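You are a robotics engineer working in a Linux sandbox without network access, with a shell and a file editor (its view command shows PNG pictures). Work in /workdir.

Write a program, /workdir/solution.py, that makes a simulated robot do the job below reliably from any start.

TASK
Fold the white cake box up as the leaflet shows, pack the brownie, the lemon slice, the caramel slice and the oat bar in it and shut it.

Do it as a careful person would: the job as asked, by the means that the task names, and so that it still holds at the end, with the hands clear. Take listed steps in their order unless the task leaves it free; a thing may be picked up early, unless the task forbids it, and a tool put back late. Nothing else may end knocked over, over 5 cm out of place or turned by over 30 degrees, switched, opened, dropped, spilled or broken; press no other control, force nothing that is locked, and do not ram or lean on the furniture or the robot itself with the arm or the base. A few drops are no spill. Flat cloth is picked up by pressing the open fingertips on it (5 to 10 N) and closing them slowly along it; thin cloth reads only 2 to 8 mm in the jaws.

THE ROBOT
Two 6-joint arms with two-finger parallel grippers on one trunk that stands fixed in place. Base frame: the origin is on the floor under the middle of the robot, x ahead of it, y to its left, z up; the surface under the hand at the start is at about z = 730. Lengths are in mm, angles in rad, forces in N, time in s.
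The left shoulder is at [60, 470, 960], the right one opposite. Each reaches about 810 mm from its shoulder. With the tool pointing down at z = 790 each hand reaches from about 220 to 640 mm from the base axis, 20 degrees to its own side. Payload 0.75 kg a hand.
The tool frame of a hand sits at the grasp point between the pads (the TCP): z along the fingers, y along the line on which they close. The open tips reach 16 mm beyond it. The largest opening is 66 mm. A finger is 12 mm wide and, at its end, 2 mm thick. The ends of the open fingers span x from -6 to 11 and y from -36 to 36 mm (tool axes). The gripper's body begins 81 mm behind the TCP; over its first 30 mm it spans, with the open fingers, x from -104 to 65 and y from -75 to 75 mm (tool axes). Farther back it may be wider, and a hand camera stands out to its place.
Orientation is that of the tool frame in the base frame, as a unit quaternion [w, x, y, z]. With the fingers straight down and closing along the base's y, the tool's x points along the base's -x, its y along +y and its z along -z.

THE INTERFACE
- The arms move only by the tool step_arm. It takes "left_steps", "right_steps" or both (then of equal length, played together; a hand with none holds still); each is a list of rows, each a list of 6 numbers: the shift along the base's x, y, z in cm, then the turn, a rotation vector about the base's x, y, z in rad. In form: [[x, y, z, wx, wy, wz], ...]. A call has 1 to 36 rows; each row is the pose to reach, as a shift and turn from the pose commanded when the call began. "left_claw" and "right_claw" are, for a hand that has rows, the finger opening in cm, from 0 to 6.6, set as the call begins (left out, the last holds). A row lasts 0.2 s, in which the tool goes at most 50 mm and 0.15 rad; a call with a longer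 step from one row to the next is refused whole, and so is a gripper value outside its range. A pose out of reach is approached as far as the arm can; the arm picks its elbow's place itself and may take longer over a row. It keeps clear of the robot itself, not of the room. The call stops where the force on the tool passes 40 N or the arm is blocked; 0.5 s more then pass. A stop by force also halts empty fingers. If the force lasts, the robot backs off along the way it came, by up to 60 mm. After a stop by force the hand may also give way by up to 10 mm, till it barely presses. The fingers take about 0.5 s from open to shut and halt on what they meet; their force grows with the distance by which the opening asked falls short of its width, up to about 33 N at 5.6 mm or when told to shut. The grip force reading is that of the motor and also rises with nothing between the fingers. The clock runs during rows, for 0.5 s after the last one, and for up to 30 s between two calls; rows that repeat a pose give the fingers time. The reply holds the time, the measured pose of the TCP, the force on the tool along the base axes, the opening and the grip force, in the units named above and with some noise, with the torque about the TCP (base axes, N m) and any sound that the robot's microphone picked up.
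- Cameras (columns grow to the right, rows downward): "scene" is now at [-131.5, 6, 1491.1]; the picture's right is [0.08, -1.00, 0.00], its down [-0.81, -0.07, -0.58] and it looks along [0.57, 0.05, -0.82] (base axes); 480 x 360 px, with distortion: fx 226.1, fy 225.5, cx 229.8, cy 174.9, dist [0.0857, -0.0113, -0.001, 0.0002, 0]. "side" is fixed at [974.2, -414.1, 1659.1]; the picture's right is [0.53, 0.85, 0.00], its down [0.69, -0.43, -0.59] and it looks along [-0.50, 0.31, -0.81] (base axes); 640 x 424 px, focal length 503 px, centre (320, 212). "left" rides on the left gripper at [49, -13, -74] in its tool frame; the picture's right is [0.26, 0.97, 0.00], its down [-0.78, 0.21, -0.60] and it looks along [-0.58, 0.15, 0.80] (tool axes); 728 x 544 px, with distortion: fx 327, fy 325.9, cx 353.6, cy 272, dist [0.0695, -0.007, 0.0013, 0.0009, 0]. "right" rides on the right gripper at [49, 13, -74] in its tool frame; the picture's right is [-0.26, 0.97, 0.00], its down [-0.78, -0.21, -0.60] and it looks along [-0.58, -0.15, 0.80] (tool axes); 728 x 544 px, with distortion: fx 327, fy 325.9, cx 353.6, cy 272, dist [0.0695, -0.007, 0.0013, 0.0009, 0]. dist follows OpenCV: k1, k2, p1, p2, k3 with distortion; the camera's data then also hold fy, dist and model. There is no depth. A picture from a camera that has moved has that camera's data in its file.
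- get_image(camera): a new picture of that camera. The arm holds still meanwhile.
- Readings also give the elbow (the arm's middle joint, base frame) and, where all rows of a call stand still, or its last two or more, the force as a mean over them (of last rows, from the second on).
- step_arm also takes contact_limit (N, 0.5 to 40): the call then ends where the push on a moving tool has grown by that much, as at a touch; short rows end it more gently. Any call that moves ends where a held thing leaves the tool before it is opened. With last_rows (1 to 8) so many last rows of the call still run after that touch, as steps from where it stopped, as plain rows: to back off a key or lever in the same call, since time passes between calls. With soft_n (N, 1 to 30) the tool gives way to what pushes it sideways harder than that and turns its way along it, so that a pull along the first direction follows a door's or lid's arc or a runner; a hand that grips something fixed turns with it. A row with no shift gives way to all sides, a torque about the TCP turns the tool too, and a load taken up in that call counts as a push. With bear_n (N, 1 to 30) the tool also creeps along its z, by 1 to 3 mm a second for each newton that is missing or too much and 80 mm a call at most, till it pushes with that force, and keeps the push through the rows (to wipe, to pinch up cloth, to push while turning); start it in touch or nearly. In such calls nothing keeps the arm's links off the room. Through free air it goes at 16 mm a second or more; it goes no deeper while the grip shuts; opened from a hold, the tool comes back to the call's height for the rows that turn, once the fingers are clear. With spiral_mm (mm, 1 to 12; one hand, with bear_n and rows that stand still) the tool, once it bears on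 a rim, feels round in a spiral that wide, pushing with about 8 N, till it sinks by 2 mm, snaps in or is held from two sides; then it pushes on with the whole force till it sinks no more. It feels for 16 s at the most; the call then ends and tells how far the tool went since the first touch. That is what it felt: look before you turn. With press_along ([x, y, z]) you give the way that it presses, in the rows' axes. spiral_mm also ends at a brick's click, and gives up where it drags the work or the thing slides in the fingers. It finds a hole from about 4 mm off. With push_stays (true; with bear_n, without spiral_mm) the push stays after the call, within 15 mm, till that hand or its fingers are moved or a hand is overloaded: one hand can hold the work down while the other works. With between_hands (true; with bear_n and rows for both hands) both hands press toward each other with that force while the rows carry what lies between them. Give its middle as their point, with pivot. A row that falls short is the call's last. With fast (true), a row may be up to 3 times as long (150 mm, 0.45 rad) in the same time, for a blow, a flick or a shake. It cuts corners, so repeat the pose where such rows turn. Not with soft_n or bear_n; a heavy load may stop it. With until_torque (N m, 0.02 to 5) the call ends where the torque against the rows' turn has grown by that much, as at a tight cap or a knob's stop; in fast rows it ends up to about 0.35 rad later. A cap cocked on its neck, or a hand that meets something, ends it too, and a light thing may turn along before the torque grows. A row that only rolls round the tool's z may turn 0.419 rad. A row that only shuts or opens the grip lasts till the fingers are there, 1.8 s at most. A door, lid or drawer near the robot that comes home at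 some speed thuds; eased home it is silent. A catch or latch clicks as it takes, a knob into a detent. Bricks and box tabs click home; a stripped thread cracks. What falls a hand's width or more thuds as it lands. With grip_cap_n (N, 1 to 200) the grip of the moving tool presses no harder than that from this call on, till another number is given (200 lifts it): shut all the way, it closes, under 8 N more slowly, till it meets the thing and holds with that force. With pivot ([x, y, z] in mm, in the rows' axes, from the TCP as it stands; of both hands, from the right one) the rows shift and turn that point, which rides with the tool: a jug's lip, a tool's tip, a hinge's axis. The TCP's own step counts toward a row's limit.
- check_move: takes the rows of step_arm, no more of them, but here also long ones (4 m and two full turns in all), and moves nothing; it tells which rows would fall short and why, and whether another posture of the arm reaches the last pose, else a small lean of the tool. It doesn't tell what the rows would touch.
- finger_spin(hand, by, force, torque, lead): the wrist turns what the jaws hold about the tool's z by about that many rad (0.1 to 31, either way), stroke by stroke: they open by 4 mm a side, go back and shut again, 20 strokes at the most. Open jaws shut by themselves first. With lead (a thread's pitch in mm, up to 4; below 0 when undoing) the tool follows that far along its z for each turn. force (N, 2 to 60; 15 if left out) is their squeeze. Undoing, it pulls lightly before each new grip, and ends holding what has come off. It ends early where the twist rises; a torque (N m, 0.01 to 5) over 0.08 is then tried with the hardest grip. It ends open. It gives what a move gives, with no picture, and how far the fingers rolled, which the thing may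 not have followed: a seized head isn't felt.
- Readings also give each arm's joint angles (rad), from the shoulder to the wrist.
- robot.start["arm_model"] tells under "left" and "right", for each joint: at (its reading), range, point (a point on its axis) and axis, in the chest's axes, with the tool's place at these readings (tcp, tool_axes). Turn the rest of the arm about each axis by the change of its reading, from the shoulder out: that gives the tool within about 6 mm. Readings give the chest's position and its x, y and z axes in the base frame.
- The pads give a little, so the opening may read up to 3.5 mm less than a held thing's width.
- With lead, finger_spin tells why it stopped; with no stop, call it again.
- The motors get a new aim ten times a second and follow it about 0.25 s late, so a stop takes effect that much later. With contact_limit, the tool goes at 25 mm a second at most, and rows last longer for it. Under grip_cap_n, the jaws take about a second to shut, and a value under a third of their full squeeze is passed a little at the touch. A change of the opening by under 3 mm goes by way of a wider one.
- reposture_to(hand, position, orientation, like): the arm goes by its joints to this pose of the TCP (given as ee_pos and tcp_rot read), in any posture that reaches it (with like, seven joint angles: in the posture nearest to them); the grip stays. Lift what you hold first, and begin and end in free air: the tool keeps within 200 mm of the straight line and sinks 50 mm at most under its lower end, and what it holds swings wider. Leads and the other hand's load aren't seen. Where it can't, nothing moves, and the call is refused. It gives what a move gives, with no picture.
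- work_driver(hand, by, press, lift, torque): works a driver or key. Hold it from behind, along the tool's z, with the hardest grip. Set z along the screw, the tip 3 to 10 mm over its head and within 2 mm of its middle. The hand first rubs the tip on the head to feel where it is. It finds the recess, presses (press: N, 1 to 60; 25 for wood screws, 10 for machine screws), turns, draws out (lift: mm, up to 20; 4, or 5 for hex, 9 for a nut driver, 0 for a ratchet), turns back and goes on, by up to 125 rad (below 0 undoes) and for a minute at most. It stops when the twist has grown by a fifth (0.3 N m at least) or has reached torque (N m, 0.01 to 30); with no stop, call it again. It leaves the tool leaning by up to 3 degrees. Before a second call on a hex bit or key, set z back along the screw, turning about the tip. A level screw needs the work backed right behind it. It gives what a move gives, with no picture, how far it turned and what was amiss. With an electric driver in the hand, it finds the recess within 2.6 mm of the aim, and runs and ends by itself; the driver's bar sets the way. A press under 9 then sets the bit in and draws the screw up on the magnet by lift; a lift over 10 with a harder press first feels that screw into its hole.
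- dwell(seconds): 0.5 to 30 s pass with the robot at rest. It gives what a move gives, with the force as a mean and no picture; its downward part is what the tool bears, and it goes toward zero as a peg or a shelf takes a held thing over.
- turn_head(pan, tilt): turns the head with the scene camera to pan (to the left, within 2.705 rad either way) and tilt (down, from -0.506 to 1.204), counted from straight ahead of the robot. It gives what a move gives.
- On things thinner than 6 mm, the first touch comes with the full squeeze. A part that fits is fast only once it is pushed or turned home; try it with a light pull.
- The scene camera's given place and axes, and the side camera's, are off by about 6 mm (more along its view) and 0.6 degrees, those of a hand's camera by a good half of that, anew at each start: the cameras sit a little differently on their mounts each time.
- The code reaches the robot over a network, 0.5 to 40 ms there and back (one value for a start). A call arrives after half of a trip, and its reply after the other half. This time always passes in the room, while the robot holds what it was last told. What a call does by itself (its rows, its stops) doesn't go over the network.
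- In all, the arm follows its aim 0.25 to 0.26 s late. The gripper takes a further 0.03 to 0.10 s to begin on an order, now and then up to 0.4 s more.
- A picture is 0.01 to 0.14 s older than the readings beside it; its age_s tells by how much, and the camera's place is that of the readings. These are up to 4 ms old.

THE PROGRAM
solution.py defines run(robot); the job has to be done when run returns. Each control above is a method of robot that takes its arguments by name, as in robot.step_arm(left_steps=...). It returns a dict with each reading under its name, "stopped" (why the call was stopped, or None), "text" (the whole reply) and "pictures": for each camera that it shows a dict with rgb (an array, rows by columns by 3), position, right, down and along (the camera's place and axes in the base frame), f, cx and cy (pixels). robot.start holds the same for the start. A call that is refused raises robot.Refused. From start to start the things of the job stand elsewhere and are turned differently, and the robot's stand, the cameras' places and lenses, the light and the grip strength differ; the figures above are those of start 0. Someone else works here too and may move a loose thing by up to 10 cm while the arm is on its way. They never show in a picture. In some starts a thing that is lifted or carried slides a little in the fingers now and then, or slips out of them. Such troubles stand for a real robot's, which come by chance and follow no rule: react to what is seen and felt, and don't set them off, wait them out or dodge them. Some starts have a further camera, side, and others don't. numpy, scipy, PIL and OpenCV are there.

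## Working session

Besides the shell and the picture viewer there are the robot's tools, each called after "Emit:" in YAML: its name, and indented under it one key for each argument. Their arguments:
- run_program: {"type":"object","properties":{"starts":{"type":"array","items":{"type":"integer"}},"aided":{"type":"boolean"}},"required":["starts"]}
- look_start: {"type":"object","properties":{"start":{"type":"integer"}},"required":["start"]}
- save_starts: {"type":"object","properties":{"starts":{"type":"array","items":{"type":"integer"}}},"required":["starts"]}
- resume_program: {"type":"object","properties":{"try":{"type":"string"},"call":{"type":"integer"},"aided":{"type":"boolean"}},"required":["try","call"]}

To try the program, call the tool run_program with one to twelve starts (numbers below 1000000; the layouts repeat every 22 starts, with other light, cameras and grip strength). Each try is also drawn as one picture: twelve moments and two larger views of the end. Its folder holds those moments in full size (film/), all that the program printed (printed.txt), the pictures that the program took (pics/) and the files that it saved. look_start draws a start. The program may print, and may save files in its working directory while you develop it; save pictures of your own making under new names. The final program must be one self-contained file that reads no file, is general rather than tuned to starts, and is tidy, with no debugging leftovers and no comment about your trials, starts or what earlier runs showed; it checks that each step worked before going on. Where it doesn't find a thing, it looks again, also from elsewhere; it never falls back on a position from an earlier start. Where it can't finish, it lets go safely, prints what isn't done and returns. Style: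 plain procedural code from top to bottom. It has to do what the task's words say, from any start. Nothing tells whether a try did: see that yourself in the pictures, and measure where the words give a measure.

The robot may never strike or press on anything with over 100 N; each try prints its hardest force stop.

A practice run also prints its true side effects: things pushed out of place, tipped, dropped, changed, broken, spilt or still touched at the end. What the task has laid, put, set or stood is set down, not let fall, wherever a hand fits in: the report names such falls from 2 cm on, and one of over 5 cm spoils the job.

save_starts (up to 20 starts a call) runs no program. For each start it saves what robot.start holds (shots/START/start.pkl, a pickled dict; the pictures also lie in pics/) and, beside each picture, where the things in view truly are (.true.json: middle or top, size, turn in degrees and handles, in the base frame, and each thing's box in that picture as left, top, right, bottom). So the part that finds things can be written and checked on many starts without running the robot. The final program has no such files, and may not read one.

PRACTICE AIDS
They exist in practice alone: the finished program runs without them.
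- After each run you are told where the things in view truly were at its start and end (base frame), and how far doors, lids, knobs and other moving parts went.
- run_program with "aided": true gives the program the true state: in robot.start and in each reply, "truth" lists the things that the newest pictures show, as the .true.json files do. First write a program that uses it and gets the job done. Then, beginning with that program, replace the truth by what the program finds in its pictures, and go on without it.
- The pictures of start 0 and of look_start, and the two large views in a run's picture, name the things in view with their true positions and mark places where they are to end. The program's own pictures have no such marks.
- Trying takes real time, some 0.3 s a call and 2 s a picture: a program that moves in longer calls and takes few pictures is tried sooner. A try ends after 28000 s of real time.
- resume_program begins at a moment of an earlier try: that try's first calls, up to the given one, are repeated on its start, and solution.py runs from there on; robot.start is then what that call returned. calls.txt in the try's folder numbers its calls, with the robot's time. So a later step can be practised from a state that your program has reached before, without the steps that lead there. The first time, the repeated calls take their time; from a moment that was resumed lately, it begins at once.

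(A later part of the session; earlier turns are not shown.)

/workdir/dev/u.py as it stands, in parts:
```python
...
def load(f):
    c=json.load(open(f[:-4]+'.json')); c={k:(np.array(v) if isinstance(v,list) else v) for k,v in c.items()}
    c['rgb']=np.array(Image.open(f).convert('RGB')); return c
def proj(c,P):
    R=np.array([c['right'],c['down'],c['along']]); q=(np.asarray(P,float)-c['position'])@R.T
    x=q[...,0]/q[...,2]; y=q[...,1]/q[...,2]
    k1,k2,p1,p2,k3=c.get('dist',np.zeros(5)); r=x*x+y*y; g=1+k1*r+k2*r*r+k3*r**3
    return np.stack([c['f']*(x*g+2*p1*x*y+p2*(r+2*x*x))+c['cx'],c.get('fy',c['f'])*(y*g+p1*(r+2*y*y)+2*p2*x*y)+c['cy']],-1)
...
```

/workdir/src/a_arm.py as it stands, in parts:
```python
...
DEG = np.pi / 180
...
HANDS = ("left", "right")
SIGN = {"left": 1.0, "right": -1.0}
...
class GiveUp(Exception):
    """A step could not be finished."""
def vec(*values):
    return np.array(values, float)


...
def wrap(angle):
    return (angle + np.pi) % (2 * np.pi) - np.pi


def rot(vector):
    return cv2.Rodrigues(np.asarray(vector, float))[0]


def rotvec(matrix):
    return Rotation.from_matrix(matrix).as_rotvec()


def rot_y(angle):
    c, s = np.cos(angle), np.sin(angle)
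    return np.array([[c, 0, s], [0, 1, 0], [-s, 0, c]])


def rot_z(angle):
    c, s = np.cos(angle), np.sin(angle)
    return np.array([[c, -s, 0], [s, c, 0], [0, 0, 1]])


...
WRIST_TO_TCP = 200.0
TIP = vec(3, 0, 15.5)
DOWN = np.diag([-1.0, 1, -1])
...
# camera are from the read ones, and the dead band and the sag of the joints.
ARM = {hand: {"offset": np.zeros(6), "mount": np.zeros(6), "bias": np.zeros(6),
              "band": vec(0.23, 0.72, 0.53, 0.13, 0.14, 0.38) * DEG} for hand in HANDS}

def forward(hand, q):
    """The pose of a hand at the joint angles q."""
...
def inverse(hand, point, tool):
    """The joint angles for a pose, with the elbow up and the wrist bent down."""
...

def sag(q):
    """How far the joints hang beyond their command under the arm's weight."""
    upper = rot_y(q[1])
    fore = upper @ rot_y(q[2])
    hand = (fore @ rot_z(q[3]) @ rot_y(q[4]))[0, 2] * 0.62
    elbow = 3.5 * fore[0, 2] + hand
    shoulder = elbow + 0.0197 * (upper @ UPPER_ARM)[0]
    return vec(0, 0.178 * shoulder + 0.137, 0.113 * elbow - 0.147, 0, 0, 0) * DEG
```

```bash
cd /workdir && python3 - <<'EOF'
s=open('src/a_arm.py').read()
s=s[:s.index('def sag(q)')]
s=s.replace('''"bias": np.zeros(6),
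              "band": vec(0.23, 0.72, 0.53, 0.13, 0.14, 0.38) * DEG} for hand in HANDS}''','''"sag": np.ones(6), "band": np.ones(6)}
       for hand in HANDS}
SOUNDS = []''')
s+='''def slack(hand, q):
    """How far the joints sag beyond their command, and the half width of their dead band."""
    fore = rot_y(q[1] + q[2])
    wrist = fore @ rot_z(q[3])
    along = (wrist @ rot_y(q[4]))[:, 2]
    moment = vec(-along[1], along[0], 0)
    sag = vec(0, 0.987 * np.sin(q[1] + 0.196) + 0.55 * fore[0, 2] + 0.05 * along[0],
              0.527 * fore[0, 2] + 0.2 * along[0], 0.6 * moment @ fore[:, 2],
              0.3 * moment @ wrist[:, 1] + 0.05, 0)
    band = vec(0.233, 0.231 + 0.431 * sag[1], 0.487, 0.11, 0.11, 0.37)
    return sag * DEG * ARM[hand]["sag"], band * DEG * ARM[hand]["band"]


def read(reply):
    """Takes the readings of a reply over."""
    for hand in HANDS:
        w, x, y, z = reply[hand + "_tcp_rot"]
        tool = Rotation.from_quat([x, y, z, w]).as_matrix()
        ARM[hand]["q"] = inverse(hand, reply[hand + "_ee_pos"] + tool @ TIP, tool)
        ARM[hand]["width"] = reply[hand + "_width"]
        ARM[hand]["force"] = np.array(reply[hand + "_wrist_force"])
    SOUNDS.extend(line for line in reply["text"].splitlines() if "sound" in line or "heard" in line)


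def pose_of(hand):
    """Where a hand truly is."""
    return forward(hand, ARM[hand]["q"] + ARM[hand]["offset"])


def reposture(robot, hand, point, tool):
    """Sends an arm to a pose by its joints, after which its commanded pose is known."""
    x, y, z, w = Rotation.from_matrix(tool).as_quat()
    read(robot.reposture_to(hand=hand, position=(point - tool @ TIP).tolist(), orientation=[w, x, y, z]))
    ARM[hand]["command"] = point, tool
    ARM[hand]["aim"] = pose_of(hand)


def commands_for(hand, poses):
    """The poses to command so that the hand, for all its sag and friction, follows the given ones."""
    arm = ARM[hand]
    sag, band = slack(hand, arm["q"])
    lead = np.clip(wrap(inverse(hand, *arm["command"]) + sag - arm["q"]) / band, -1, 1)
    last = arm["q"]
    commands = []
    for pose in poses:
        q = inverse(hand, *pose) - arm["offset"]
        sag, band = slack(hand, q)
        lead = np.clip(lead + wrap(q - last) / (0.12 * band + 0.02 * DEG), -1, 1)
        commands.append(forward(hand, q - sag + lead * band))
        last = q
    return commands


def play(robot, paths, claws=None, **options):
    """Takes the hands through their poses, one pose a row; claws are openings in mm."""
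    count = len(next(iter(paths.values())))
    commands = {hand: commands_for(hand, poses) for hand, poses in paths.items()}
    for first in range(0, count, 36):
        call = dict(options)
        for hand in paths:
            point, tool = ARM[hand]["command"]
            part = commands[hand][first:first + 36]
            call[hand + "_steps"] = [np.r_[(p - point) / 10, rotvec(r @ tool.T)].tolist() for p, r in part]
            if claws and hand in claws and first == 0:
                call[hand + "_claw"] = claws[hand] / 10
        reply = robot.step_arm(**call)
        read(reply)
        for hand in paths:
            ARM[hand]["command"] = commands[hand][first:first + 36][-1]
            ARM[hand]["aim"] = paths[hand][first:first + 36][-1]
        if reply["stopped"] or "out of reach" in reply["text"]:
            raise GiveUp(str(reply["stopped"]) + str([l for l in reply["text"].splitlines() if "reach" in l]))


def between(a, b, share):
    return a[0] + (b[0] - a[0]) * share, rot(rotvec(b[1] @ a[1].T) * share) @ a[1]


def move(robot, ways, step=25.0, claws=None, **options):
    """Takes the hands through their waypoints in lockstep, by at most step mm a row."""
    paths = {hand: [] for hand in ways}
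    last = {hand: ARM[hand]["aim"] for hand in ways}
    for index in range(max(len(way) for way in ways.values())):
        goal = {hand: way[min(index, len(way) - 1)] for hand, way in ways.items()}
        rows = 1 + int(max(max(np.linalg.norm(goal[hand][0] - last[hand][0]) / step,
                               np.linalg.norm(rotvec(goal[hand][1] @ last[hand][1].T)) / 0.09)
                           for hand in ways))
        for hand in ways:
            paths[hand] += [between(last[hand], goal[hand], (row + 1) / rows) for row in range(rows)]
        last = goal
    play(robot, paths, claws, **options)


def tool_frame(heading, lean, roll):
    """Fingers that lean from straight down toward a heading, rolled about themselves (degrees)."""
    return rot_z(heading * DEG) @ rot_y(-lean * DEG) @ rot_z(roll * DEG) @ DOWN


'''
open('src/a_arm.py','w').write(s)
EOF
cat > dev/x.py <<'EOF'
import pickle
np.set_printoptions(precision=1,suppress=True,linewidth=200)
LOG=[]
def log(*a):
    LOG.append(' '.join(str(x) for x in a)); open('log.txt','w').write('\n'.join(LOG)+'\n')
ARM['left']['offset']=vec(0.05,0,0.05,-0.42,-0.03,1.75)*DEG
ARM['right']['offset']=vec(-0.52,-0.08,0.05,0.83,0.76,-3.03)*DEG
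B={'o':vec(426,-54,730),'a':9.5*DEG}
def P(x,y,z,hd,lean,roll): return B['o']+rot_z(B['a'])@vec(x,y,z), rot_z(B['a'])@tool_frame(hd,lean,roll)
def loc(p): return rot_z(-B['a'])@(p-B['o'])
SH={'right side':'Sn','left side':'Sf','right front ear':'Efn','left front ear':'Eff','right back ear':'Ebn','left back ear':'Ebf','front wall':'F','wall top':'T','inner wall':'I','back wall':'B','lid':'L','lid flap':'Fl','right lid wing':'Wn','left lid wing':'Wf'}
def snap(robot,label,*cams):
    T={}
    for c in cams or ('side',):
        r=robot.get_image(camera=c)
        for t in r.get('truth',[]): T[t['name']]=t
    b=T.get('white cake box')
    log(label,*[f"{h[0]}{loc(pose_of(h)[0])} F{rot_z(-B['a'])@ARM[h]['force']} w{ARM[h]['width']}" for h in HANDS],'box',b and (b['centre'],b['yaw'],b['tilt']),' '.join(f"{v}={T['white cake box '+k]['now']:.0f}" for k,v in SH.items() if 'white cake box '+k in T and abs(T['white cake box '+k]['now'])>.5),*SOUNDS);SOUNDS.clear()
def begin(robot):
    read(robot.start)
    for h in HANDS: reposture(robot,h,vec(400,280*SIGN[h],930),DOWN)
def run(robot):
    try: exp(robot)
    except (GiveUp,robot.Refused) as e: log('FAIL',e); snap(robot,'end')
EOF
cat > dev/e3.py <<'EOF'
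def exp(robot):
    begin(robot)
    Rl=rot_z(-90*DEG)@rot_y(-40*DEG)@DOWN
    move(robot,{'left':[(vec(400,60,850),Rl)]})
    out=[]
    for roll,w in ((0,66),(90,66),(90,0),(45,0),(135,0),(180,0)):
        move(robot,{'right':[(vec(400,-60,870),tool_frame(0,0,roll))]},claws={'right':w})
        c=robot.get_image(camera='left')['pictures']['left'];out.append((c,pose_of('left'),pose_of('right'),ARM['right']['width']))
    pickle.dump(out,open('f.pkl','wb'))
    move(robot,{'left':[P(0,100,120,-70,25,0)],'right':[P(-150,-100,120,0,30,0)]},claws={'left':0,'right':0})
    snap(robot,'up')
    move(robot,{'left':[P(20,50,15,-70,25,0)],'right':[P(-165,-40,15,0,30,0)]})
    snap(robot,'near')
    move(robot,{'left':[P(20,50,-15,-70,25,0)],'right':[P(-165,-40,-3,0,30,0)]},5)
    snap(robot,'down','side','right')
    move(robot,{'right':[P(-150,-40,-2,0,30,0)]},3)
    snap(robot,'push','side','right')
    for a in (10,30,60,90):
        move(robot,{'right':[P(-101.6-48*np.cos(a*DEG),-40,48*np.sin(a*DEG),0,30,0)]},4)
        snap(robot,f'a{a}','side','right')
    move(robot,{'right':[P(-160,-40,60,0,30,0)]},8)
    snap(robot,'rel','side','right')
    robot.dwell(seconds=20)
    snap(robot,'later','side','right')
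EOF
cat src/a_arm.py dev/x.py dev/e3.py > solution.py
```

```text
(no output)
```

Emit:
run_program:
  starts: [13]
  aided: true

```text
start 13: the program ran to its end; ended at 33 s after 19 calls; force stops 0; side effects: none; picture: runs/008_start13/film.png
truly, at the start (base frame, mm): white cake box middle [426.0, -54.0, 731.0], turned -171.0 degrees; brownie middle [276.0, 260.0, 746.0], turned -93.0 degrees; white cake box inside top [426.0, -56.0, 733.0], turned -171.0 degrees; lemon slice middle [348.0, 259.0, 744.0], turned -98.0 degrees; caramel slice middle [420.0, 253.0, 745.0], turned -100.0 degrees; oat bar middle [491.0, 239.0, 745.0], turned -94.0 degrees; chimney biscuit middle [468.0, 478.0, 766.0], turned -90.0 degrees; white cake box right front ear middle [282.0, 36.0, 731.0], turned to -0.0 degrees (shut 90.0, open 0.0); white cake box right side middle [300.0, -75.0, 731.0], turned to 0.0 degrees (shut 90.0, open 0.0); forked tree biscuit middle [516.0, 478.0, 776.0], turned -90.0 degrees; forked tree biscuit middle [564.0, 478.0, 776.0], turned -90.0 degrees; white cake box front wall middle [407.0, 57.0, 731.0], turned to -0.0 degrees (shut 90.0, open 0.0); white cake box wall top middle [402.0, 85.0, 731.0], turned to -0.0 degrees (shut 90.0, open 0.0); snowman biscuit middle [516.0, 563.0, 775.0], turned -90.0 degrees; white cake box right back ear middle [319.0, -185.0, 731.0], turned to 0.0 degrees (shut 90.0, open 0.0); fence biscuit middle [468.0, 563.0, 760.0], turned -90.0 degrees
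truly, at the end (base frame, mm): white cake box middle [426.0, -54.0, 731.0], turned -171.0 degrees; brownie middle [276.0, 260.0, 746.0], turned -93.0 degrees; white cake box inside top [426.0, -56.0, 733.0], turned -171.0 degrees; lemon slice middle [348.0, 259.0, 744.0], turned -98.0 degrees; caramel slice middle [420.0, 253.0, 745.0], turned -100.0 degrees; oat bar middle [491.0, 239.0, 745.0], turned -94.0 degrees; white cake box front wall middle [407.0, 57.0, 731.0], turned to -0.0 degrees (shut 90.0, open 0.0); white cake box right side middle [300.0, -75.0, 731.0], turned to 0.0 degrees (shut 90.0, open 0.0); white cake box right back ear middle [319.0, -185.0, 731.0], turned to 0.0 degrees (shut 90.0, open 0.0); white cake box wall top middle [402.0, 85.0, 731.0], turned to -0.0 degrees (shut 90.0, open 0.0); white cake box left side middle [551.0, -33.0, 731.0], turned to 0.0 degrees (shut 90.0, open 0.0); white cake box left front ear middle [532.0, 78.0, 731.0], turned to -0.0 degrees (shut 90.0, open 0.0); white cake box inner wall middle [398.0, 113.0, 731.0], turned to -0.0 degrees (shut 90.0, open 0.0); white cake box right front ear middle [282.0, 36.0, 731.0], turned to -0.0 degrees (shut 90.0, open 0.0); white cake box back wall middle [444.0, -165.0, 731.0], turned to -0.0 degrees (shut 90.0, open 0.0); white cake box right lid wing middle [347.0, -293.0, 731.0], turned to 0.0 degrees (shut 90.0, open 0.0)
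truly, parts that move: white cake box right front ear turns from 90 (shut) to 0 (open) degrees: -0 at the start, -0 to -0 on the way, -0 at the end; white cake box right side turns from 90 (shut) to 0 (open) degrees: 0 at the start, 0 to 0 on the way, 0 at the end; white cake box front wall turns from 90 (shut) to 0 (open) degrees: -0 at the start, -0 to -0 on the way, -0 at the end; white cake box wall top turns from 90 (shut) to 0 (open) degrees: -0 at the start, -0 to -0 on the way, -0 at the end; white cake box right back ear turns from 90 (shut) to 0 (open) degrees: 0 at the start, 0 to 0 on the way, 0 at the end; white cake box inner wall turns from 90 (shut) to 0 (open) degrees: -0 at the start, -0 to -0 on the way, -0 at the end; white cake box right lid wing turns from 90 (shut) to 0 (open) degrees: 0 at the start, 0 to 0 on the way, 0 at the end; white cake box lid turns from 90 (shut) to 0 (open) degrees: 0 at the start, 0 to 0 on the way, 0 at the end
```

View /workdir/pics/a.png

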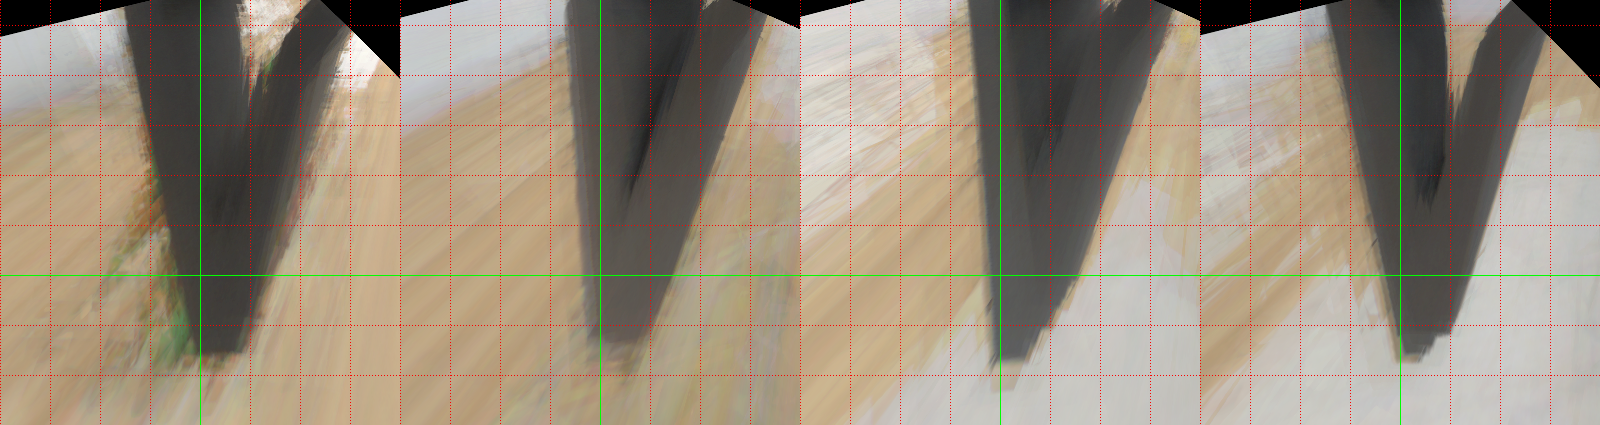

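```bash
cd /workdir && cat > dev/fg2.py <<'EOF'
from u import *
import sys;sys.path.insert(0,'src')
from a_arm import *
np.set_printoptions(precision=1,suppress=True)
L=pickle.load(open('runs/008_start13/f.pkl','rb'))
M=rot([-0.5439,-0.4187,1.2639]);t=vec(48.65,-12.87,-73.63)+[7.2,0,-2]-TIP
ims=[]
for k,(c,(pl,Rl),(pr,Rr),w) in enumerate(L):
    print(pl,pr,w)
    C=Rl@rot(vec(-.35,0,0)*DEG)@M;d=dict(c,position=pl+Rl@t,right=C[:,0],down=C[:,1],along=C[:,2])
    Z,X=np.meshgrid(np.arange(-150,10,1/3.5),np.arange(-70,70,1/3.5),indexing='ij')
    Q=np.stack([X,X*0-(33 if k==0 else 0)*-1,Z],-1) if k in(0,5) else np.stack([X*0,X,Z],-1) if k in(1,2) else np.stack([X*.707,X*.707*(-1 if k==3 else 1)*-1,Z],-1)
    uv=proj(d,Q@Rr.T+pr).astype(np.float32);a=cv2.remap(c['rgb'],uv[...,0],uv[...,1],2)
    a=(255*(a/140).clip(0,1)**.6).astype(np.uint8);a[::35,::4]=(255,0,0);a[::4,::35]=(255,0,0);a[525]=(0,255,0);a[:,245]=(0,255,0);ims.append(a)
Image.fromarray(np.vstack([np.hstack(ims[:3]),np.hstack(ims[3:])])).save('pics/a.png')
EOF
python3 dev/fg2.py
```

```text
[403.6  51.5 850. ] [399.2 -59.4 870.6] 66.0
[400.7  49.2 849.3] [403.8 -64.6 865.4] 66.0
[402.1  48.6 851. ] [402.5 -65.  867.4] 0.0
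[404.7  50.7 851.2] [402.4 -60.6 871.2] 0.0
[402.1  48.5 851.8] [405.  -62.9 869.4] 0.0
[402.2  48.4 851.7] [405.6 -60.2 869.8] 0.0
```

View /workdir/pics/a.png

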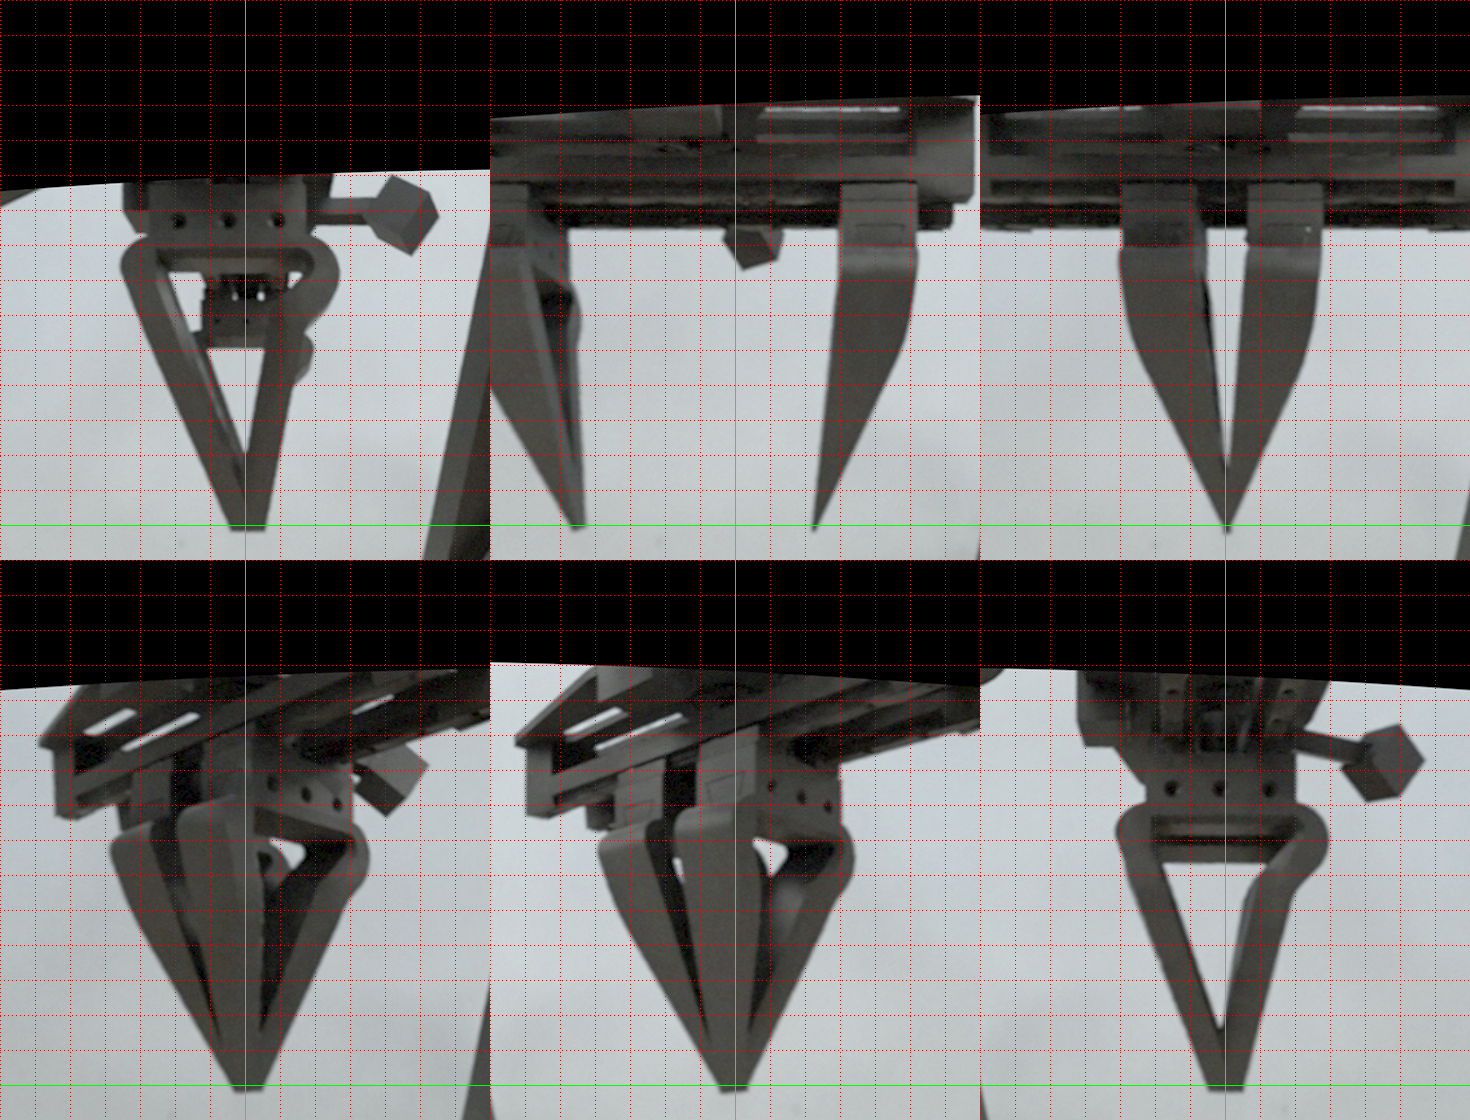

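```bash
cd /workdir && sed -i 's/TIP = vec(3, 0, 15.5)/TIP = vec(3, 0, 16)/' src/a_arm.py && cat >> dev/x.py <<'EOF'
VERB=[0]
_play=play
def play(robot,paths,*a,**k):
    _play(robot,paths,*a,**k)
    if VERB[0]:
      for h in HANDS:
        A=ARM[h];qc=inverse(h,*A['command']);s,b=slack(h,A['q'])
        log('  ',h[0],h in paths,'err',pose_of(h)[0]-A['aim'][0],'dq',wrap(A['q']+A['offset']-inverse(h,*A['aim']))/DEG,'lead',wrap(qc+s-A['q'])/b,'q',A['q'],A['force'])
EOF
cat > dev/e3.py <<'EOF'
def exp(robot):
    begin(robot);VERB[0]=1
    Rl=rot_z(-90*DEG)@rot_y(-40*DEG)@DOWN
    move(robot,{'left':[(vec(400,60,850),Rl)]})
    move(robot,{'left':[(vec(400,60,850),Rl)]})
    move(robot,{'right':[(vec(400,-160,870),tool_frame(0,0,0))]})
    move(robot,{'left':[P(0,100,120,-70,25,0)],'right':[P(-120,-100,120,0,10,0)]},claws={'left':0,'right':0})
    move(robot,{'left':[P(20,50,15,-70,25,0)],'right':[P(-120,-40,15,0,10,0)]},10)
    move(robot,{'left':[(vec(400,280,930),DOWN)],'right':[(vec(400,-280,930),DOWN)]},10)
    for h in HANDS:
      p0,R0=ARM[h]['command']
      for z,hd,lean,roll in ((735,0,0,0),(735,0,0,90),(735,0,0,180),(735,0,20,0),(735,0,40,0),(735,0,30,90),(780,0,0,0),(820,0,0,0),(850,0,0,0),(680,0,0,0)):
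        R=tool_frame(hd,lean,roll*-SIGN[h]*.99);ps=[vec(450,100*SIGN[h],z)]+[vec(x,100*SIGN[h],z) for x in range(380,170,-6)]
        t=robot.check_move(**{h+'_steps':[np.r_[(p-p0)/10,rotvec(R@R0.T)].tolist() for p in ps]})['text'];log(h,z,hd,lean,roll,t[t.find('('):][:90])
EOF
cat src/a_arm.py dev/x.py dev/e3.py > solution.py
```

```text
(no output)
```

Emit:
run_program:
  starts: [13]
  aided: true

```text
start 13: the program ran to its end; ended at 22 s after 28 calls; force stops 0; side effects: none; picture: runs/009_start13/film.png
truly, at the start (base frame, mm): white cake box middle [426.0, -54.0, 731.0], turned -171.0 degrees; brownie middle [276.0, 260.0, 746.0], turned -93.0 degrees; white cake box inside top [426.0, -56.0, 733.0], turned -171.0 degrees; lemon slice middle [348.0, 259.0, 744.0], turned -98.0 degrees; caramel slice middle [420.0, 253.0, 745.0], turned -100.0 degrees; oat bar middle [491.0, 239.0, 745.0], turned -94.0 degrees; chimney biscuit middle [468.0, 478.0, 766.0], turned -90.0 degrees; white cake box right front ear middle [282.0, 36.0, 731.0], turned to -0.0 degrees (shut 90.0, open 0.0); white cake box right side middle [300.0, -75.0, 731.0], turned to 0.0 degrees (shut 90.0, open 0.0); forked tree biscuit middle [516.0, 478.0, 776.0], turned -90.0 degrees; forked tree biscuit middle [564.0, 478.0, 776.0], turned -90.0 degrees; white cake box front wall middle [407.0, 57.0, 731.0], turned to -0.0 degrees (shut 90.0, open 0.0); white cake box wall top middle [402.0, 85.0, 731.0], turned to -0.0 degrees (shut 90.0, open 0.0); snowman biscuit middle [516.0, 563.0, 775.0], turned -90.0 degrees; white cake box right back ear middle [319.0, -185.0, 731.0], turned to 0.0 degrees (shut 90.0, open 0.0); fence biscuit middle [468.0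, 563.0, 760.0], turned -90.0 degrees
truly, at the end (base frame, mm): white cake box middle [426.0, -54.0, 731.0], turned -171.0 degrees; brownie middle [276.0, 260.0, 746.0], turned -93.0 degrees; white cake box inside top [426.0, -56.0, 733.0], turned -171.0 degrees; lemon slice middle [348.0, 259.0, 744.0], turned -98.0 degrees; caramel slice middle [420.0, 253.0, 745.0], turned -100.0 degrees; oat bar middle [491.0, 239.0, 745.0], turned -94.0 degrees; small steel tray middle [383.0, 252.0, 735.0], turned -96.0 degrees; white cake box lid middle [462.0, -270.0, 731.0], turned to 0.0 degrees (shut 90.0, open 0.0); white cake box right lid wing middle [347.0, -293.0, 731.0], turned to 0.0 degrees (shut 90.0, open 0.0); white cake box lid flap middle [479.0, -371.0, 731.0], turned to 0.0 degrees (shut 90.0, open 0.0); white cake box back wall middle [444.0, -165.0, 731.0], turned to -0.0 degrees (shut 90.0, open 0.0); white cake box right back ear middle [319.0, -185.0, 731.0], turned to 0.0 degrees (shut 90.0, open 0.0); chimney biscuit middle [468.0, 478.0, 766.0], turned -90.0 degrees; white cake box inner wall middle [398.0, 113.0, 731.0], turned to -0.0 degrees (shut 90.0, open 0.0); white cake box left lid wing middle [578.0, -254.0, 731.0], turned to 0.0 degrees (shut 90.0, open 0.0); forked tree biscuit middle [516.0, 478.0, 776.0], turned -90.0 degrees
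truly, parts that move: white cake box right front ear turns from 90 (shut) to 0 (open) degrees: -0 at the start, -0 to -0 on the way, -0 at the end; white cake box right side turns from 90 (shut) to 0 (open) degrees: 0 at the start, 0 to 0 on the way, 0 at the end; white cake box front wall turns from 90 (shut) to 0 (open) degrees: -0 at the start, -0 to -0 on the way, -0 at the end; white cake box wall top turns from 90 (shut) to 0 (open) degrees: -0 at the start, -0 to -0 on the way, -0 at the end; white cake box right back ear turns from 90 (shut) to 0 (open) degrees: 0 at the start, 0 to 0 on the way, 0 at the end; white cake box inner wall turns from 90 (shut) to 0 (open) degrees: -0 at the start, -0 to -0 on the way, -0 at the end; white cake box right lid wing turns from 90 (shut) to 0 (open) degrees: 0 at the start, 0 to 0 on the way, 0 at the end; white cake box lid turns from 90 (shut) to 0 (open) degrees: 0 at the start, 0 to 0 on the way, 0 at the end
```

```bash
cd /workdir && cat $(ls -dt runs/*|head -1)/log.txt
```

```text
   l True err [ 2.9 -8.5  0.5] dq [-0.7  1.1 -2.1  1.4  0.1 -2.2] lead [  2.   -0.5   3.4 -13.5   0.1   7. ] q [-0.7  0.5  1.7 -0.9  0.7  1.5] [-5.7  5.6  2. ]
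   r False err [-0.4 -0.4 -0.1] dq [ 0.  -0.2  0.2 -0.1 -0.2  0.1] lead [-0.6 -0.8  0.7  0.3  0.  -1. ] q [ 0.5  0.2  1.7 -0.   1.2  0.5] [6.3 3.5 0. ]
   l True err [ 2.4 -8.7  0.1] dq [-0.7  1.2 -2.3  1.3  0.4 -1.9] lead [  3.9  -2.6   5.6 -13.2  -4.4   6.2] q [-0.7  0.5  1.7 -0.9  0.7  1.5] [ 4.7 -5.1 -3.5]
   r False err [-0.5 -0.4 -0.1] dq [ 0.  -0.2  0.3 -0.1 -0.2  0.1] lead [-0.7 -0.8  0.6  0.3  0.1 -1.1] q [ 0.5  0.2  1.7 -0.   1.2  0.5] [5.4 3.8 0. ]
   l False err [ 2.7 -7.8  0.2] dq [-0.6  1.1 -2.   1.1  0.3 -1.6] lead [  3.5  -2.5   5.2 -10.7  -3.4   5.4] q [-0.7  0.5  1.7 -0.9  0.7  1.5] [ 4.  -2.9 -3.3]
   r True err [-0.8  2.1  0.7] dq [ 0.2  0.2 -0.4  0.1  0.3 -0.1] lead [ 0.1  0.8 -0.2 -2.3 -3.8  1.2] q [ 0.7  0.5  1.5 -0.   1.2  0.8] [-5.3 -5.6 -0.4]
   l True err [ 3.7 -4.1 -1. ] dq [ 0.   1.  -1.5 -0.   0.4  0.1] lead [-1.1 -0.3  2.1  1.3 -2.7 -1.2] q [-0.9  0.5  1.5 -0.1  0.7  0.3] [-5.6  7.5  0.1]
   r True err [ 2.4  0.3 -0.4] dq [-0.5  0.4 -0.5  0.5  0.1 -0.6] lead [ 2.9 -1.6  2.  -6.  -2.   2.7] q [ 0.9  0.2  1.9 -0.2  0.8  0.9] [ 4.7  5.8 -1.5]
   l True err [ 4.9 -3.5 -1. ] dq [ 0.2  1.2 -2.3  0.   1.2 -0. ] lead [ -1.8  -0.5   3.7   0.6 -12.2  -0.9] q [-0.9  0.9  1.3 -0.1  0.6  0.3] [-7.   7.8  2. ]
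   r True err [ 2.9  0.6 -0.8] dq [-0.2  0.5 -0.9 -0.1  0.7  0.1] lead [ 1.8  0.3  0.8  0.2 -7.1  0.8] q [ 1.   0.6  1.8 -0.2  0.6  1.1] [-2.1 -5.8  2.4]
   l True err [ 0.5 -0.3 -0.6] dq [-0.   0.1  0.   0.1 -0.2  0.1] lead [ 1.2 -1.1 -0.7  0.3  2.8 -1.3] q [-0.5  0.2  1.7  0.   1.2 -0.5] [-0.4  0.6 -3.8]
   r True err [ 0.8  0.1 -0.2] dq [-0.2 -0.   0.1  0.2 -0.3 -0.4] lead [-0.3 -1.  -1.2 -0.9  3.9  0. ] q [ 0.5  0.2  1.7 -0.   1.2  0.6] [-0.3 -0.1 -4. ]
left 735 0 0 0 (row 26: the arm would meet the robot's body; short by 4.0 mm and 0.0 rad; no clear postur
left 735 0 0 90 (row 25: the arm would meet the robot's body; short by 9.0 mm and 0.0 rad; no clear postur
left 735 0 0 180 (row 1: joint 6 at its end (1 is at the shoulder); short by 73.0 mm and 0.82 rad; no clear
left 735 0 20 0 (row 22: the arm would meet the robot's body; short by 5.0 mm and 0.0 rad; no clear postur
left 735 0 40 0 (row 17: the arm would meet the robot's body; short by 8.0 mm and 0.0 rad; no clear postur
left 735 0 30 90 (row 18: the arm would meet the robot's body; short by 5.0 mm and 0.0 rad; no clear postur
left 780 0 0 0 (row 33: the arm would meet the robot's body; short by 4.0 mm and 0.0 rad; no clear postur
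left 820 0 0 0 (row 35: the arm would meet the robot's body; short by 4.0 mm and 0.0 rad; no clear postur
left 850 0 0 0 h
left 680 0 0 0 (row 26: the arm would meet the robot's body; short by 4.0 mm and 0.0 rad; no clear postur
right 735 0 0 0 (row 26: the arm would meet the robot's body; short by 4.0 mm and 0.0 rad; no clear postur
right 735 0 0 90 (row 25: the arm would meet the robot's body; short by 9.0 mm and 0.0 rad; no clear postur
right 735 0 0 180 (row 1: joint 6 at its end (1 is at the shoulder); short by 73.0 mm and 0.838 rad; no clea
right 735 0 20 0 (row 22: the arm would meet the robot's body; short by 5.0 mm and 0.0 rad; no clear postur
right 735 0 40 0 (row 17: the arm would meet the robot's body; short by 8.0 mm and 0.0 rad; no clear postur
right 735 0 30 90 (row 18: the arm would meet the robot's body; short by 5.0 mm and 0.0 rad; no clear postur
right 780 0 0 0 (row 34: the arm would meet the robot's body; short by 8.0 mm and 0.0 rad; no clear postur
right 820 0 0 0 (row 35: the arm would meet the robot's body; short by 4.0 mm and 0.0 rad; no clear postur
right 850 0 0 0 h
right 680 0 0 0 (row 26: the arm would meet the robot's body; short by 4.0 mm and 0.0 rad; no clear postur
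```

```bash
cd /workdir && python3 - <<'EOF'
s=open('src/a_arm.py').read()
s=s.replace('''[np.r_[(p - point) / 10, rotvec(r @ tool.T)].tolist() for p, r in part]''','''[np.r_[(p - r @ TIP - point + tool @ TIP) / 10, rotvec(r @ tool.T)].tolist()
                                     for p, r in part]''')
open('src/a_arm.py','w').write(s)
EOF
cat > dev/e3.py <<'EOF'
def exp(robot):
    begin(robot)
    O=(0,22,90)
    move(robot,{'left':[P(0,100,120,-70,25,0)],'right':[P(-150,-60,120,*O)]},claws={'left':0,'right':0})
    move(robot,{'left':[P(20,70,15,-70,35,0)],'right':[P(-162,-60,15,*O)]})
    snap(robot,'near')
    move(robot,{'left':[P(20,70,-15,-70,35,0)],'right':[P(-162,-60,-3,*O)]},5)
    snap(robot,'down','side','right')
    move(robot,{'right':[P(-145,-60,-2,*O)]},3)
    snap(robot,'push','side','right')
    for a in (10,30,60,90):
        move(robot,{'right':[P(-101.6-40*np.cos(a*DEG),-60,40*np.sin(a*DEG),*O)]},4)
        snap(robot,f'a{a}','side','right')
    move(robot,{'right':[P(-160,-60,60,*O)]},8)
    snap(robot,'rel','side','right')
    robot.dwell(seconds=20)
    snap(robot,'later','side','right')
EOF
cat src/a_arm.py dev/x.py dev/e3.py > solution.py
```

```text
(no output)
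```

Emit:
run_program:
  starts: [13]
  aided: true

```text
start 13: the program ran to its end; ended at 9 s after 5 calls; force stops 0; side effects: none; picture: runs/010_start13/film.png
truly, at the start (base frame, mm): white cake box middle [426.0, -54.0, 731.0], turned -171.0 degrees; brownie middle [276.0, 260.0, 746.0], turned -93.0 degrees; white cake box inside top [426.0, -56.0, 733.0], turned -171.0 degrees; lemon slice middle [348.0, 259.0, 744.0], turned -98.0 degrees; caramel slice middle [420.0, 253.0, 745.0], turned -100.0 degrees; oat bar middle [491.0, 239.0, 745.0], turned -94.0 degrees; chimney biscuit middle [468.0, 478.0, 766.0], turned -90.0 degrees; white cake box right front ear middle [282.0, 36.0, 731.0], turned to -0.0 degrees (shut 90.0, open 0.0); white cake box right side middle [300.0, -75.0, 731.0], turned to 0.0 degrees (shut 90.0, open 0.0); forked tree biscuit middle [516.0, 478.0, 776.0], turned -90.0 degrees; forked tree biscuit middle [564.0, 478.0, 776.0], turned -90.0 degrees; white cake box front wall middle [407.0, 57.0, 731.0], turned to -0.0 degrees (shut 90.0, open 0.0); white cake box wall top middle [402.0, 85.0, 731.0], turned to -0.0 degrees (shut 90.0, open 0.0); snowman biscuit middle [516.0, 563.0, 775.0], turned -90.0 degrees; white cake box right back ear middle [319.0, -185.0, 731.0], turned to 0.0 degrees (shut 90.0, open 0.0); fence biscuit middle [468.0, 563.0, 760.0], turned -90.0 degrees
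truly, at the end (base frame, mm): white cake box middle [426.0, -54.0, 731.0], turned -171.0 degrees; brownie middle [276.0, 260.0, 746.0], turned -93.0 degrees; white cake box inside top [426.0, -56.0, 733.0], turned -171.0 degrees; lemon slice middle [348.0, 259.0, 744.0], turned -98.0 degrees; caramel slice middle [420.0, 253.0, 745.0], turned -100.0 degrees; oat bar middle [491.0, 239.0, 745.0], turned -94.0 degrees; white cake box front wall middle [407.0, 57.0, 731.0], turned to -0.0 degrees (shut 90.0, open 0.0); white cake box wall top middle [402.0, 85.0, 731.0], turned to -0.0 degrees (shut 90.0, open 0.0); white cake box right back ear middle [319.0, -185.0, 731.0], turned to 0.0 degrees (shut 90.0, open 0.0); white cake box right side middle [300.0, -75.0, 731.0], turned to 0.0 degrees (shut 90.0, open 0.0); white cake box inner wall middle [398.0, 113.0, 731.0], turned to -0.0 degrees (shut 90.0, open 0.0); white cake box left front ear middle [532.0, 78.0, 731.0], turned to -0.0 degrees (shut 90.0, open 0.0); white cake box left side middle [551.0, -33.0, 731.0], turned to 0.0 degrees (shut 90.0, open 0.0); white cake box right front ear middle [282.0, 36.0, 731.0], turned to -0.0 degrees (shut 90.0, open 0.0); white cake box right lid wing middle [347.0, -293.0, 731.0], turned to 0.0 degrees (shut 90.0, open 0.0); white cake box back wall middle [444.0, -165.0, 731.0], turned to -0.0 degrees (shut 90.0, open 0.0)
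truly, parts that move: white cake box right front ear turns from 90 (shut) to 0 (open) degrees: -0 at the start, -0 to -0 on the way, -0 at the end; white cake box right side turns from 90 (shut) to 0 (open) degrees: 0 at the start, 0 to 0 on the way, 0 at the end; white cake box front wall turns from 90 (shut) to 0 (open) degrees: -0 at the start, -0 to -0 on the way, -0 at the end; white cake box wall top turns from 90 (shut) to 0 (open) degrees: -0 at the start, -0 to -0 on the way, -0 at the end; white cake box right back ear turns from 90 (shut) to 0 (open) degrees: 0 at the start, 0 to 0 on the way, 0 at the end; white cake box inner wall turns from 90 (shut) to 0 (open) degrees: -0 at the start, -0 to -0 on the way, -0 at the end; white cake box right lid wing turns from 90 (shut) to 0 (open) degrees: 0 at the start, 0 to 0 on the way, 0 at the end; white cake box lid turns from 90 (shut) to 0 (open) degrees: 0 at the start, 0 to 0 on the way, 0 at the end
```

```bash
cd /workdir && cat $(ls -dt runs/*|head -1)/log.txt; python3 dev/v.py right
```

```text
FAIL None["right hand out of reach, approached as far as the arm can: row 4 (row 4: the arm would meet the robot's body; short by 16.0 mm and 0.0 rad)"]
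end l[14.1 77.5 36.2] F[-4.5  5.9  2.9] w0.0 r[-159.   -59.5   50.8] F[ 1.9 -0.1  2.8] w0.0 box ([426.0, -54.0, 731.0], -171.0, 0) Traceback (most recent call last):
  File "/workdir/dev/v.py", line 10, in <module>
    sheet(f,'pics/a.png',cols,scale=min(1,2.1/cols));print(run,n)
    ~~~~~^^^^^^^^^^^^^^^^^^^^^^^^^^^^^^^^^^^^^^^^^^^
  File "/workdir/dev/u.py", line 21, in sheet
    Image.fromarray(np.vstack([np.hstack(ims[i:i+cols]) for i in range(0,len(ims),cols)])).save(out)
                    ~~~~~~~~~^^^^^^^^^^^^^^^^^^^^^^^^^^^^^^^^^^^^^^^^^^^^^^^^^^^^^^^^^^^^
    return _nx.concatenate(arrs, 0, dtype=dtype, casting=casting)
           ~~~~~~~~~~~~~~~^^^^^^^^^^^^^^^^^^^^^^^^^^^^^^^^^^^^^^^
ValueError: need at least one array to concatenate
```

View /workdir/pics/a.png

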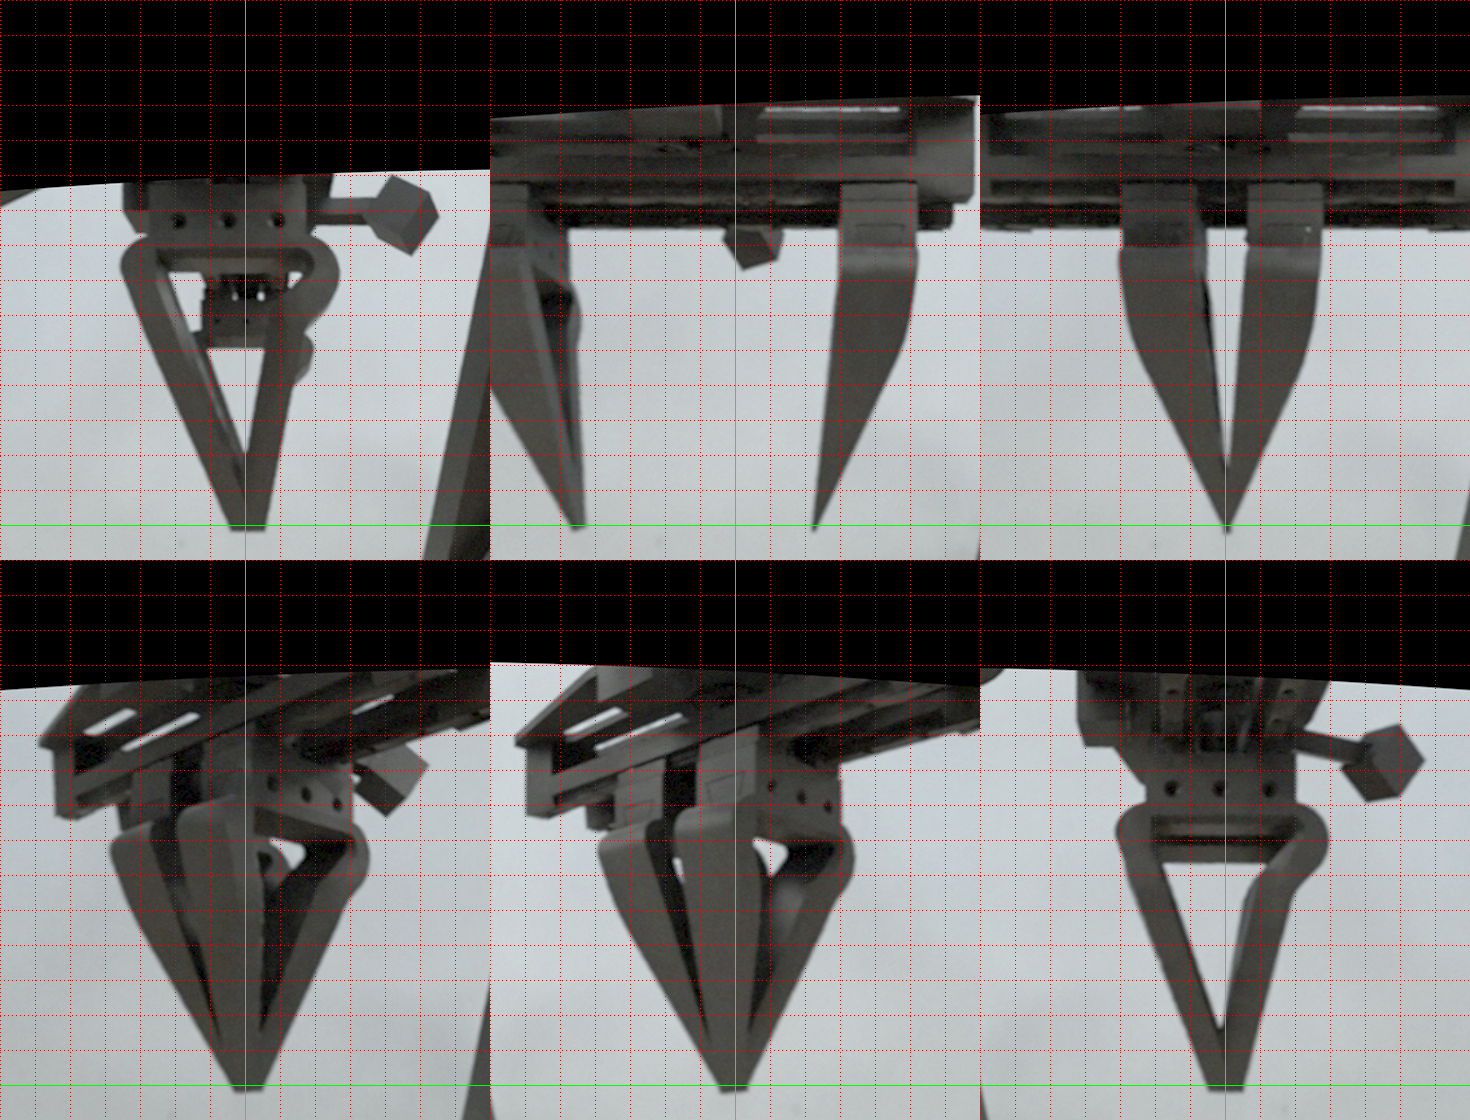

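```bash
cd /workdir && cat > dev/e3.py <<'EOF'
def exp(robot):
    begin(robot)
    O=(0,30,90)
    for z,st in ((100,25),(15,25),(-8,6)):
        move(robot,{'left':[P(0,70,z,-70,30,0)],'right':[P(0,-170,z,60,10,0)]},st,claws={'left':0,'right':0})
    B['o']=B['o']+[45,0,0]
    move(robot,{'left':[P(0,70,z,-70,30,0)],'right':[P(0,-170,z,60,10,0)]},8)
    snap(robot,'dragged')
    move(robot,{'right':[P(0,-170,50,60,10,0),P(-162,-40,50,*O),P(-162,-40,15,*O)]})
    snap(robot,'near')
    move(robot,{'left':[P(0,70,-15,-70,30,0)],'right':[P(-162,-40,-3,*O)]},5)
    snap(robot,'down','side','right')
    move(robot,{'right':[P(-145,-40,-2,*O)]},3)
    snap(robot,'push','side','right')
    for a in (10,30,60,90):
        move(robot,{'right':[P(-101.6-40*np.cos(a*DEG),-40,40*np.sin(a*DEG),*O)]},4)
        snap(robot,f'a{a}','side','right')
    move(robot,{'right':[P(-160,-40,60,*O)]},8)
    snap(robot,'rel','side','right')
    robot.dwell(seconds=20)
    snap(robot,'later','side','right')
EOF
cat src/a_arm.py dev/x.py dev/e3.py > solution.py
```

```text
(no output)
```

Emit:
run_program:
  starts: [13]
  aided: true

```text
start 13: the program ran to its end; ended at 17 s after 14 calls; force stops 1, the hardest at 40 N; side effects: bake box is still touched; picture: runs/011_start13/film.png
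truly, at the start (base frame, mm): white cake box middle [426.0, -54.0, 731.0], turned -171.0 degrees; brownie middle [276.0, 260.0, 746.0], turned -93.0 degrees; white cake box inside top [426.0, -56.0, 733.0], turned -171.0 degrees; lemon slice middle [348.0, 259.0, 744.0], turned -98.0 degrees; caramel slice middle [420.0, 253.0, 745.0], turned -100.0 degrees; oat bar middle [491.0, 239.0, 745.0], turned -94.0 degrees; chimney biscuit middle [468.0, 478.0, 766.0], turned -90.0 degrees; white cake box right front ear middle [282.0, 36.0, 731.0], turned to -0.0 degrees (shut 90.0, open 0.0); white cake box right side middle [300.0, -75.0, 731.0], turned to 0.0 degrees (shut 90.0, open 0.0); forked tree biscuit middle [516.0, 478.0, 776.0], turned -90.0 degrees; forked tree biscuit middle [564.0, 478.0, 776.0], turned -90.0 degrees; white cake box front wall middle [407.0, 57.0, 731.0], turned to -0.0 degrees (shut 90.0, open 0.0); white cake box wall top middle [402.0, 85.0, 731.0], turned to -0.0 degrees (shut 90.0, open 0.0); snowman biscuit middle [516.0, 563.0, 775.0], turned -90.0 degrees; white cake box right back ear middle [319.0, -185.0, 731.0], turned to 0.0 degrees (shut 90.0, open 0.0); fence biscuit middle [468.0, 563.0, 760.0], turned -90.0 degrees
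truly, at the end (base frame, mm): white cake box middle [470.0, -56.0, 731.0], turned -170.0 degrees; brownie middle [276.0, 260.0, 746.0], turned -93.0 degrees; white cake box inside top [470.0, -57.0, 733.0], turned -170.0 degrees; lemon slice middle [348.0, 259.0, 744.0], turned -98.0 degrees; caramel slice middle [420.0, 253.0, 745.0], turned -100.0 degrees; oat bar middle [491.0, 239.0, 745.0], turned -94.0 degrees; white cake box right side middle [345.0, -79.0, 732.0], turned to 0.1 degrees (shut 90.0, open 0.0); white cake box front wall middle [450.0, 55.0, 732.0], turned to 0.1 degrees (shut 90.0, open 0.0); white cake box wall top middle [444.0, 83.0, 732.0], turned to -0.0 degrees (shut 90.0, open 0.0); white cake box right back ear middle [365.0, -189.0, 732.0], turned to 0.0 degrees (shut 90.0, open 0.0); white cake box inner wall middle [439.0, 111.0, 732.0], turned to -0.0 degrees (shut 90.0, open 0.0); white cake box left front ear middle [574.0, 78.0, 732.0], turned to 0.0 degrees (shut 90.0, open 0.0); white cake box right front ear middle [325.0, 32.0, 732.0], turned to 0.0 degrees (shut 90.0, open 0.0); white cake box left side middle [595.0, -33.0, 732.0], turned to 0.3 degrees (shut 90.0, open 0.0); white cake box back wall middle [490.0, -166.0, 732.0], turned to 0.0 degrees (shut 90.0, open 0.0); white cake box right lid wing middle [395.0, -296.0, 732.0], turned to 0.3 degrees (shut 90.0, open 0.0)
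truly, parts that move: white cake box right front ear turns from 90 (shut) to 0 (open) degrees: -0 at the start, -0 to -0 on the way, 0 at the end; white cake box right side turns from 90 (shut) to 0 (open) degrees: 0 at the start, 0 to 0.1 on the way, 0.1 at the end; white cake box front wall turns from 90 (shut) to 0 (open) degrees: -0 at the start, -0 to 0.1 on the way, 0.1 at the end; white cake box wall top turns from 90 (shut) to 0 (open) degrees: -0 at the start, -0 to -0 on the way, -0 at the end; white cake box right back ear turns from 90 (shut) to 0 (open) degrees: 0 at the start, 0 to 0 on the way, 0 at the end; white cake box inner wall turns from 90 (shut) to 0 (open) degrees: -0 at the start, -0 to -0 on the way, -0 at the end; white cake box right lid wing turns from 90 (shut) to 0 (open) degrees: 0 at the start, 0 to 0.3 on the way, 0.3 at the end; white cake box lid turns from 90 (shut) to 0 (open) degrees: 0 at the start, 0 to 0.1 on the way, 0.1 at the end
```

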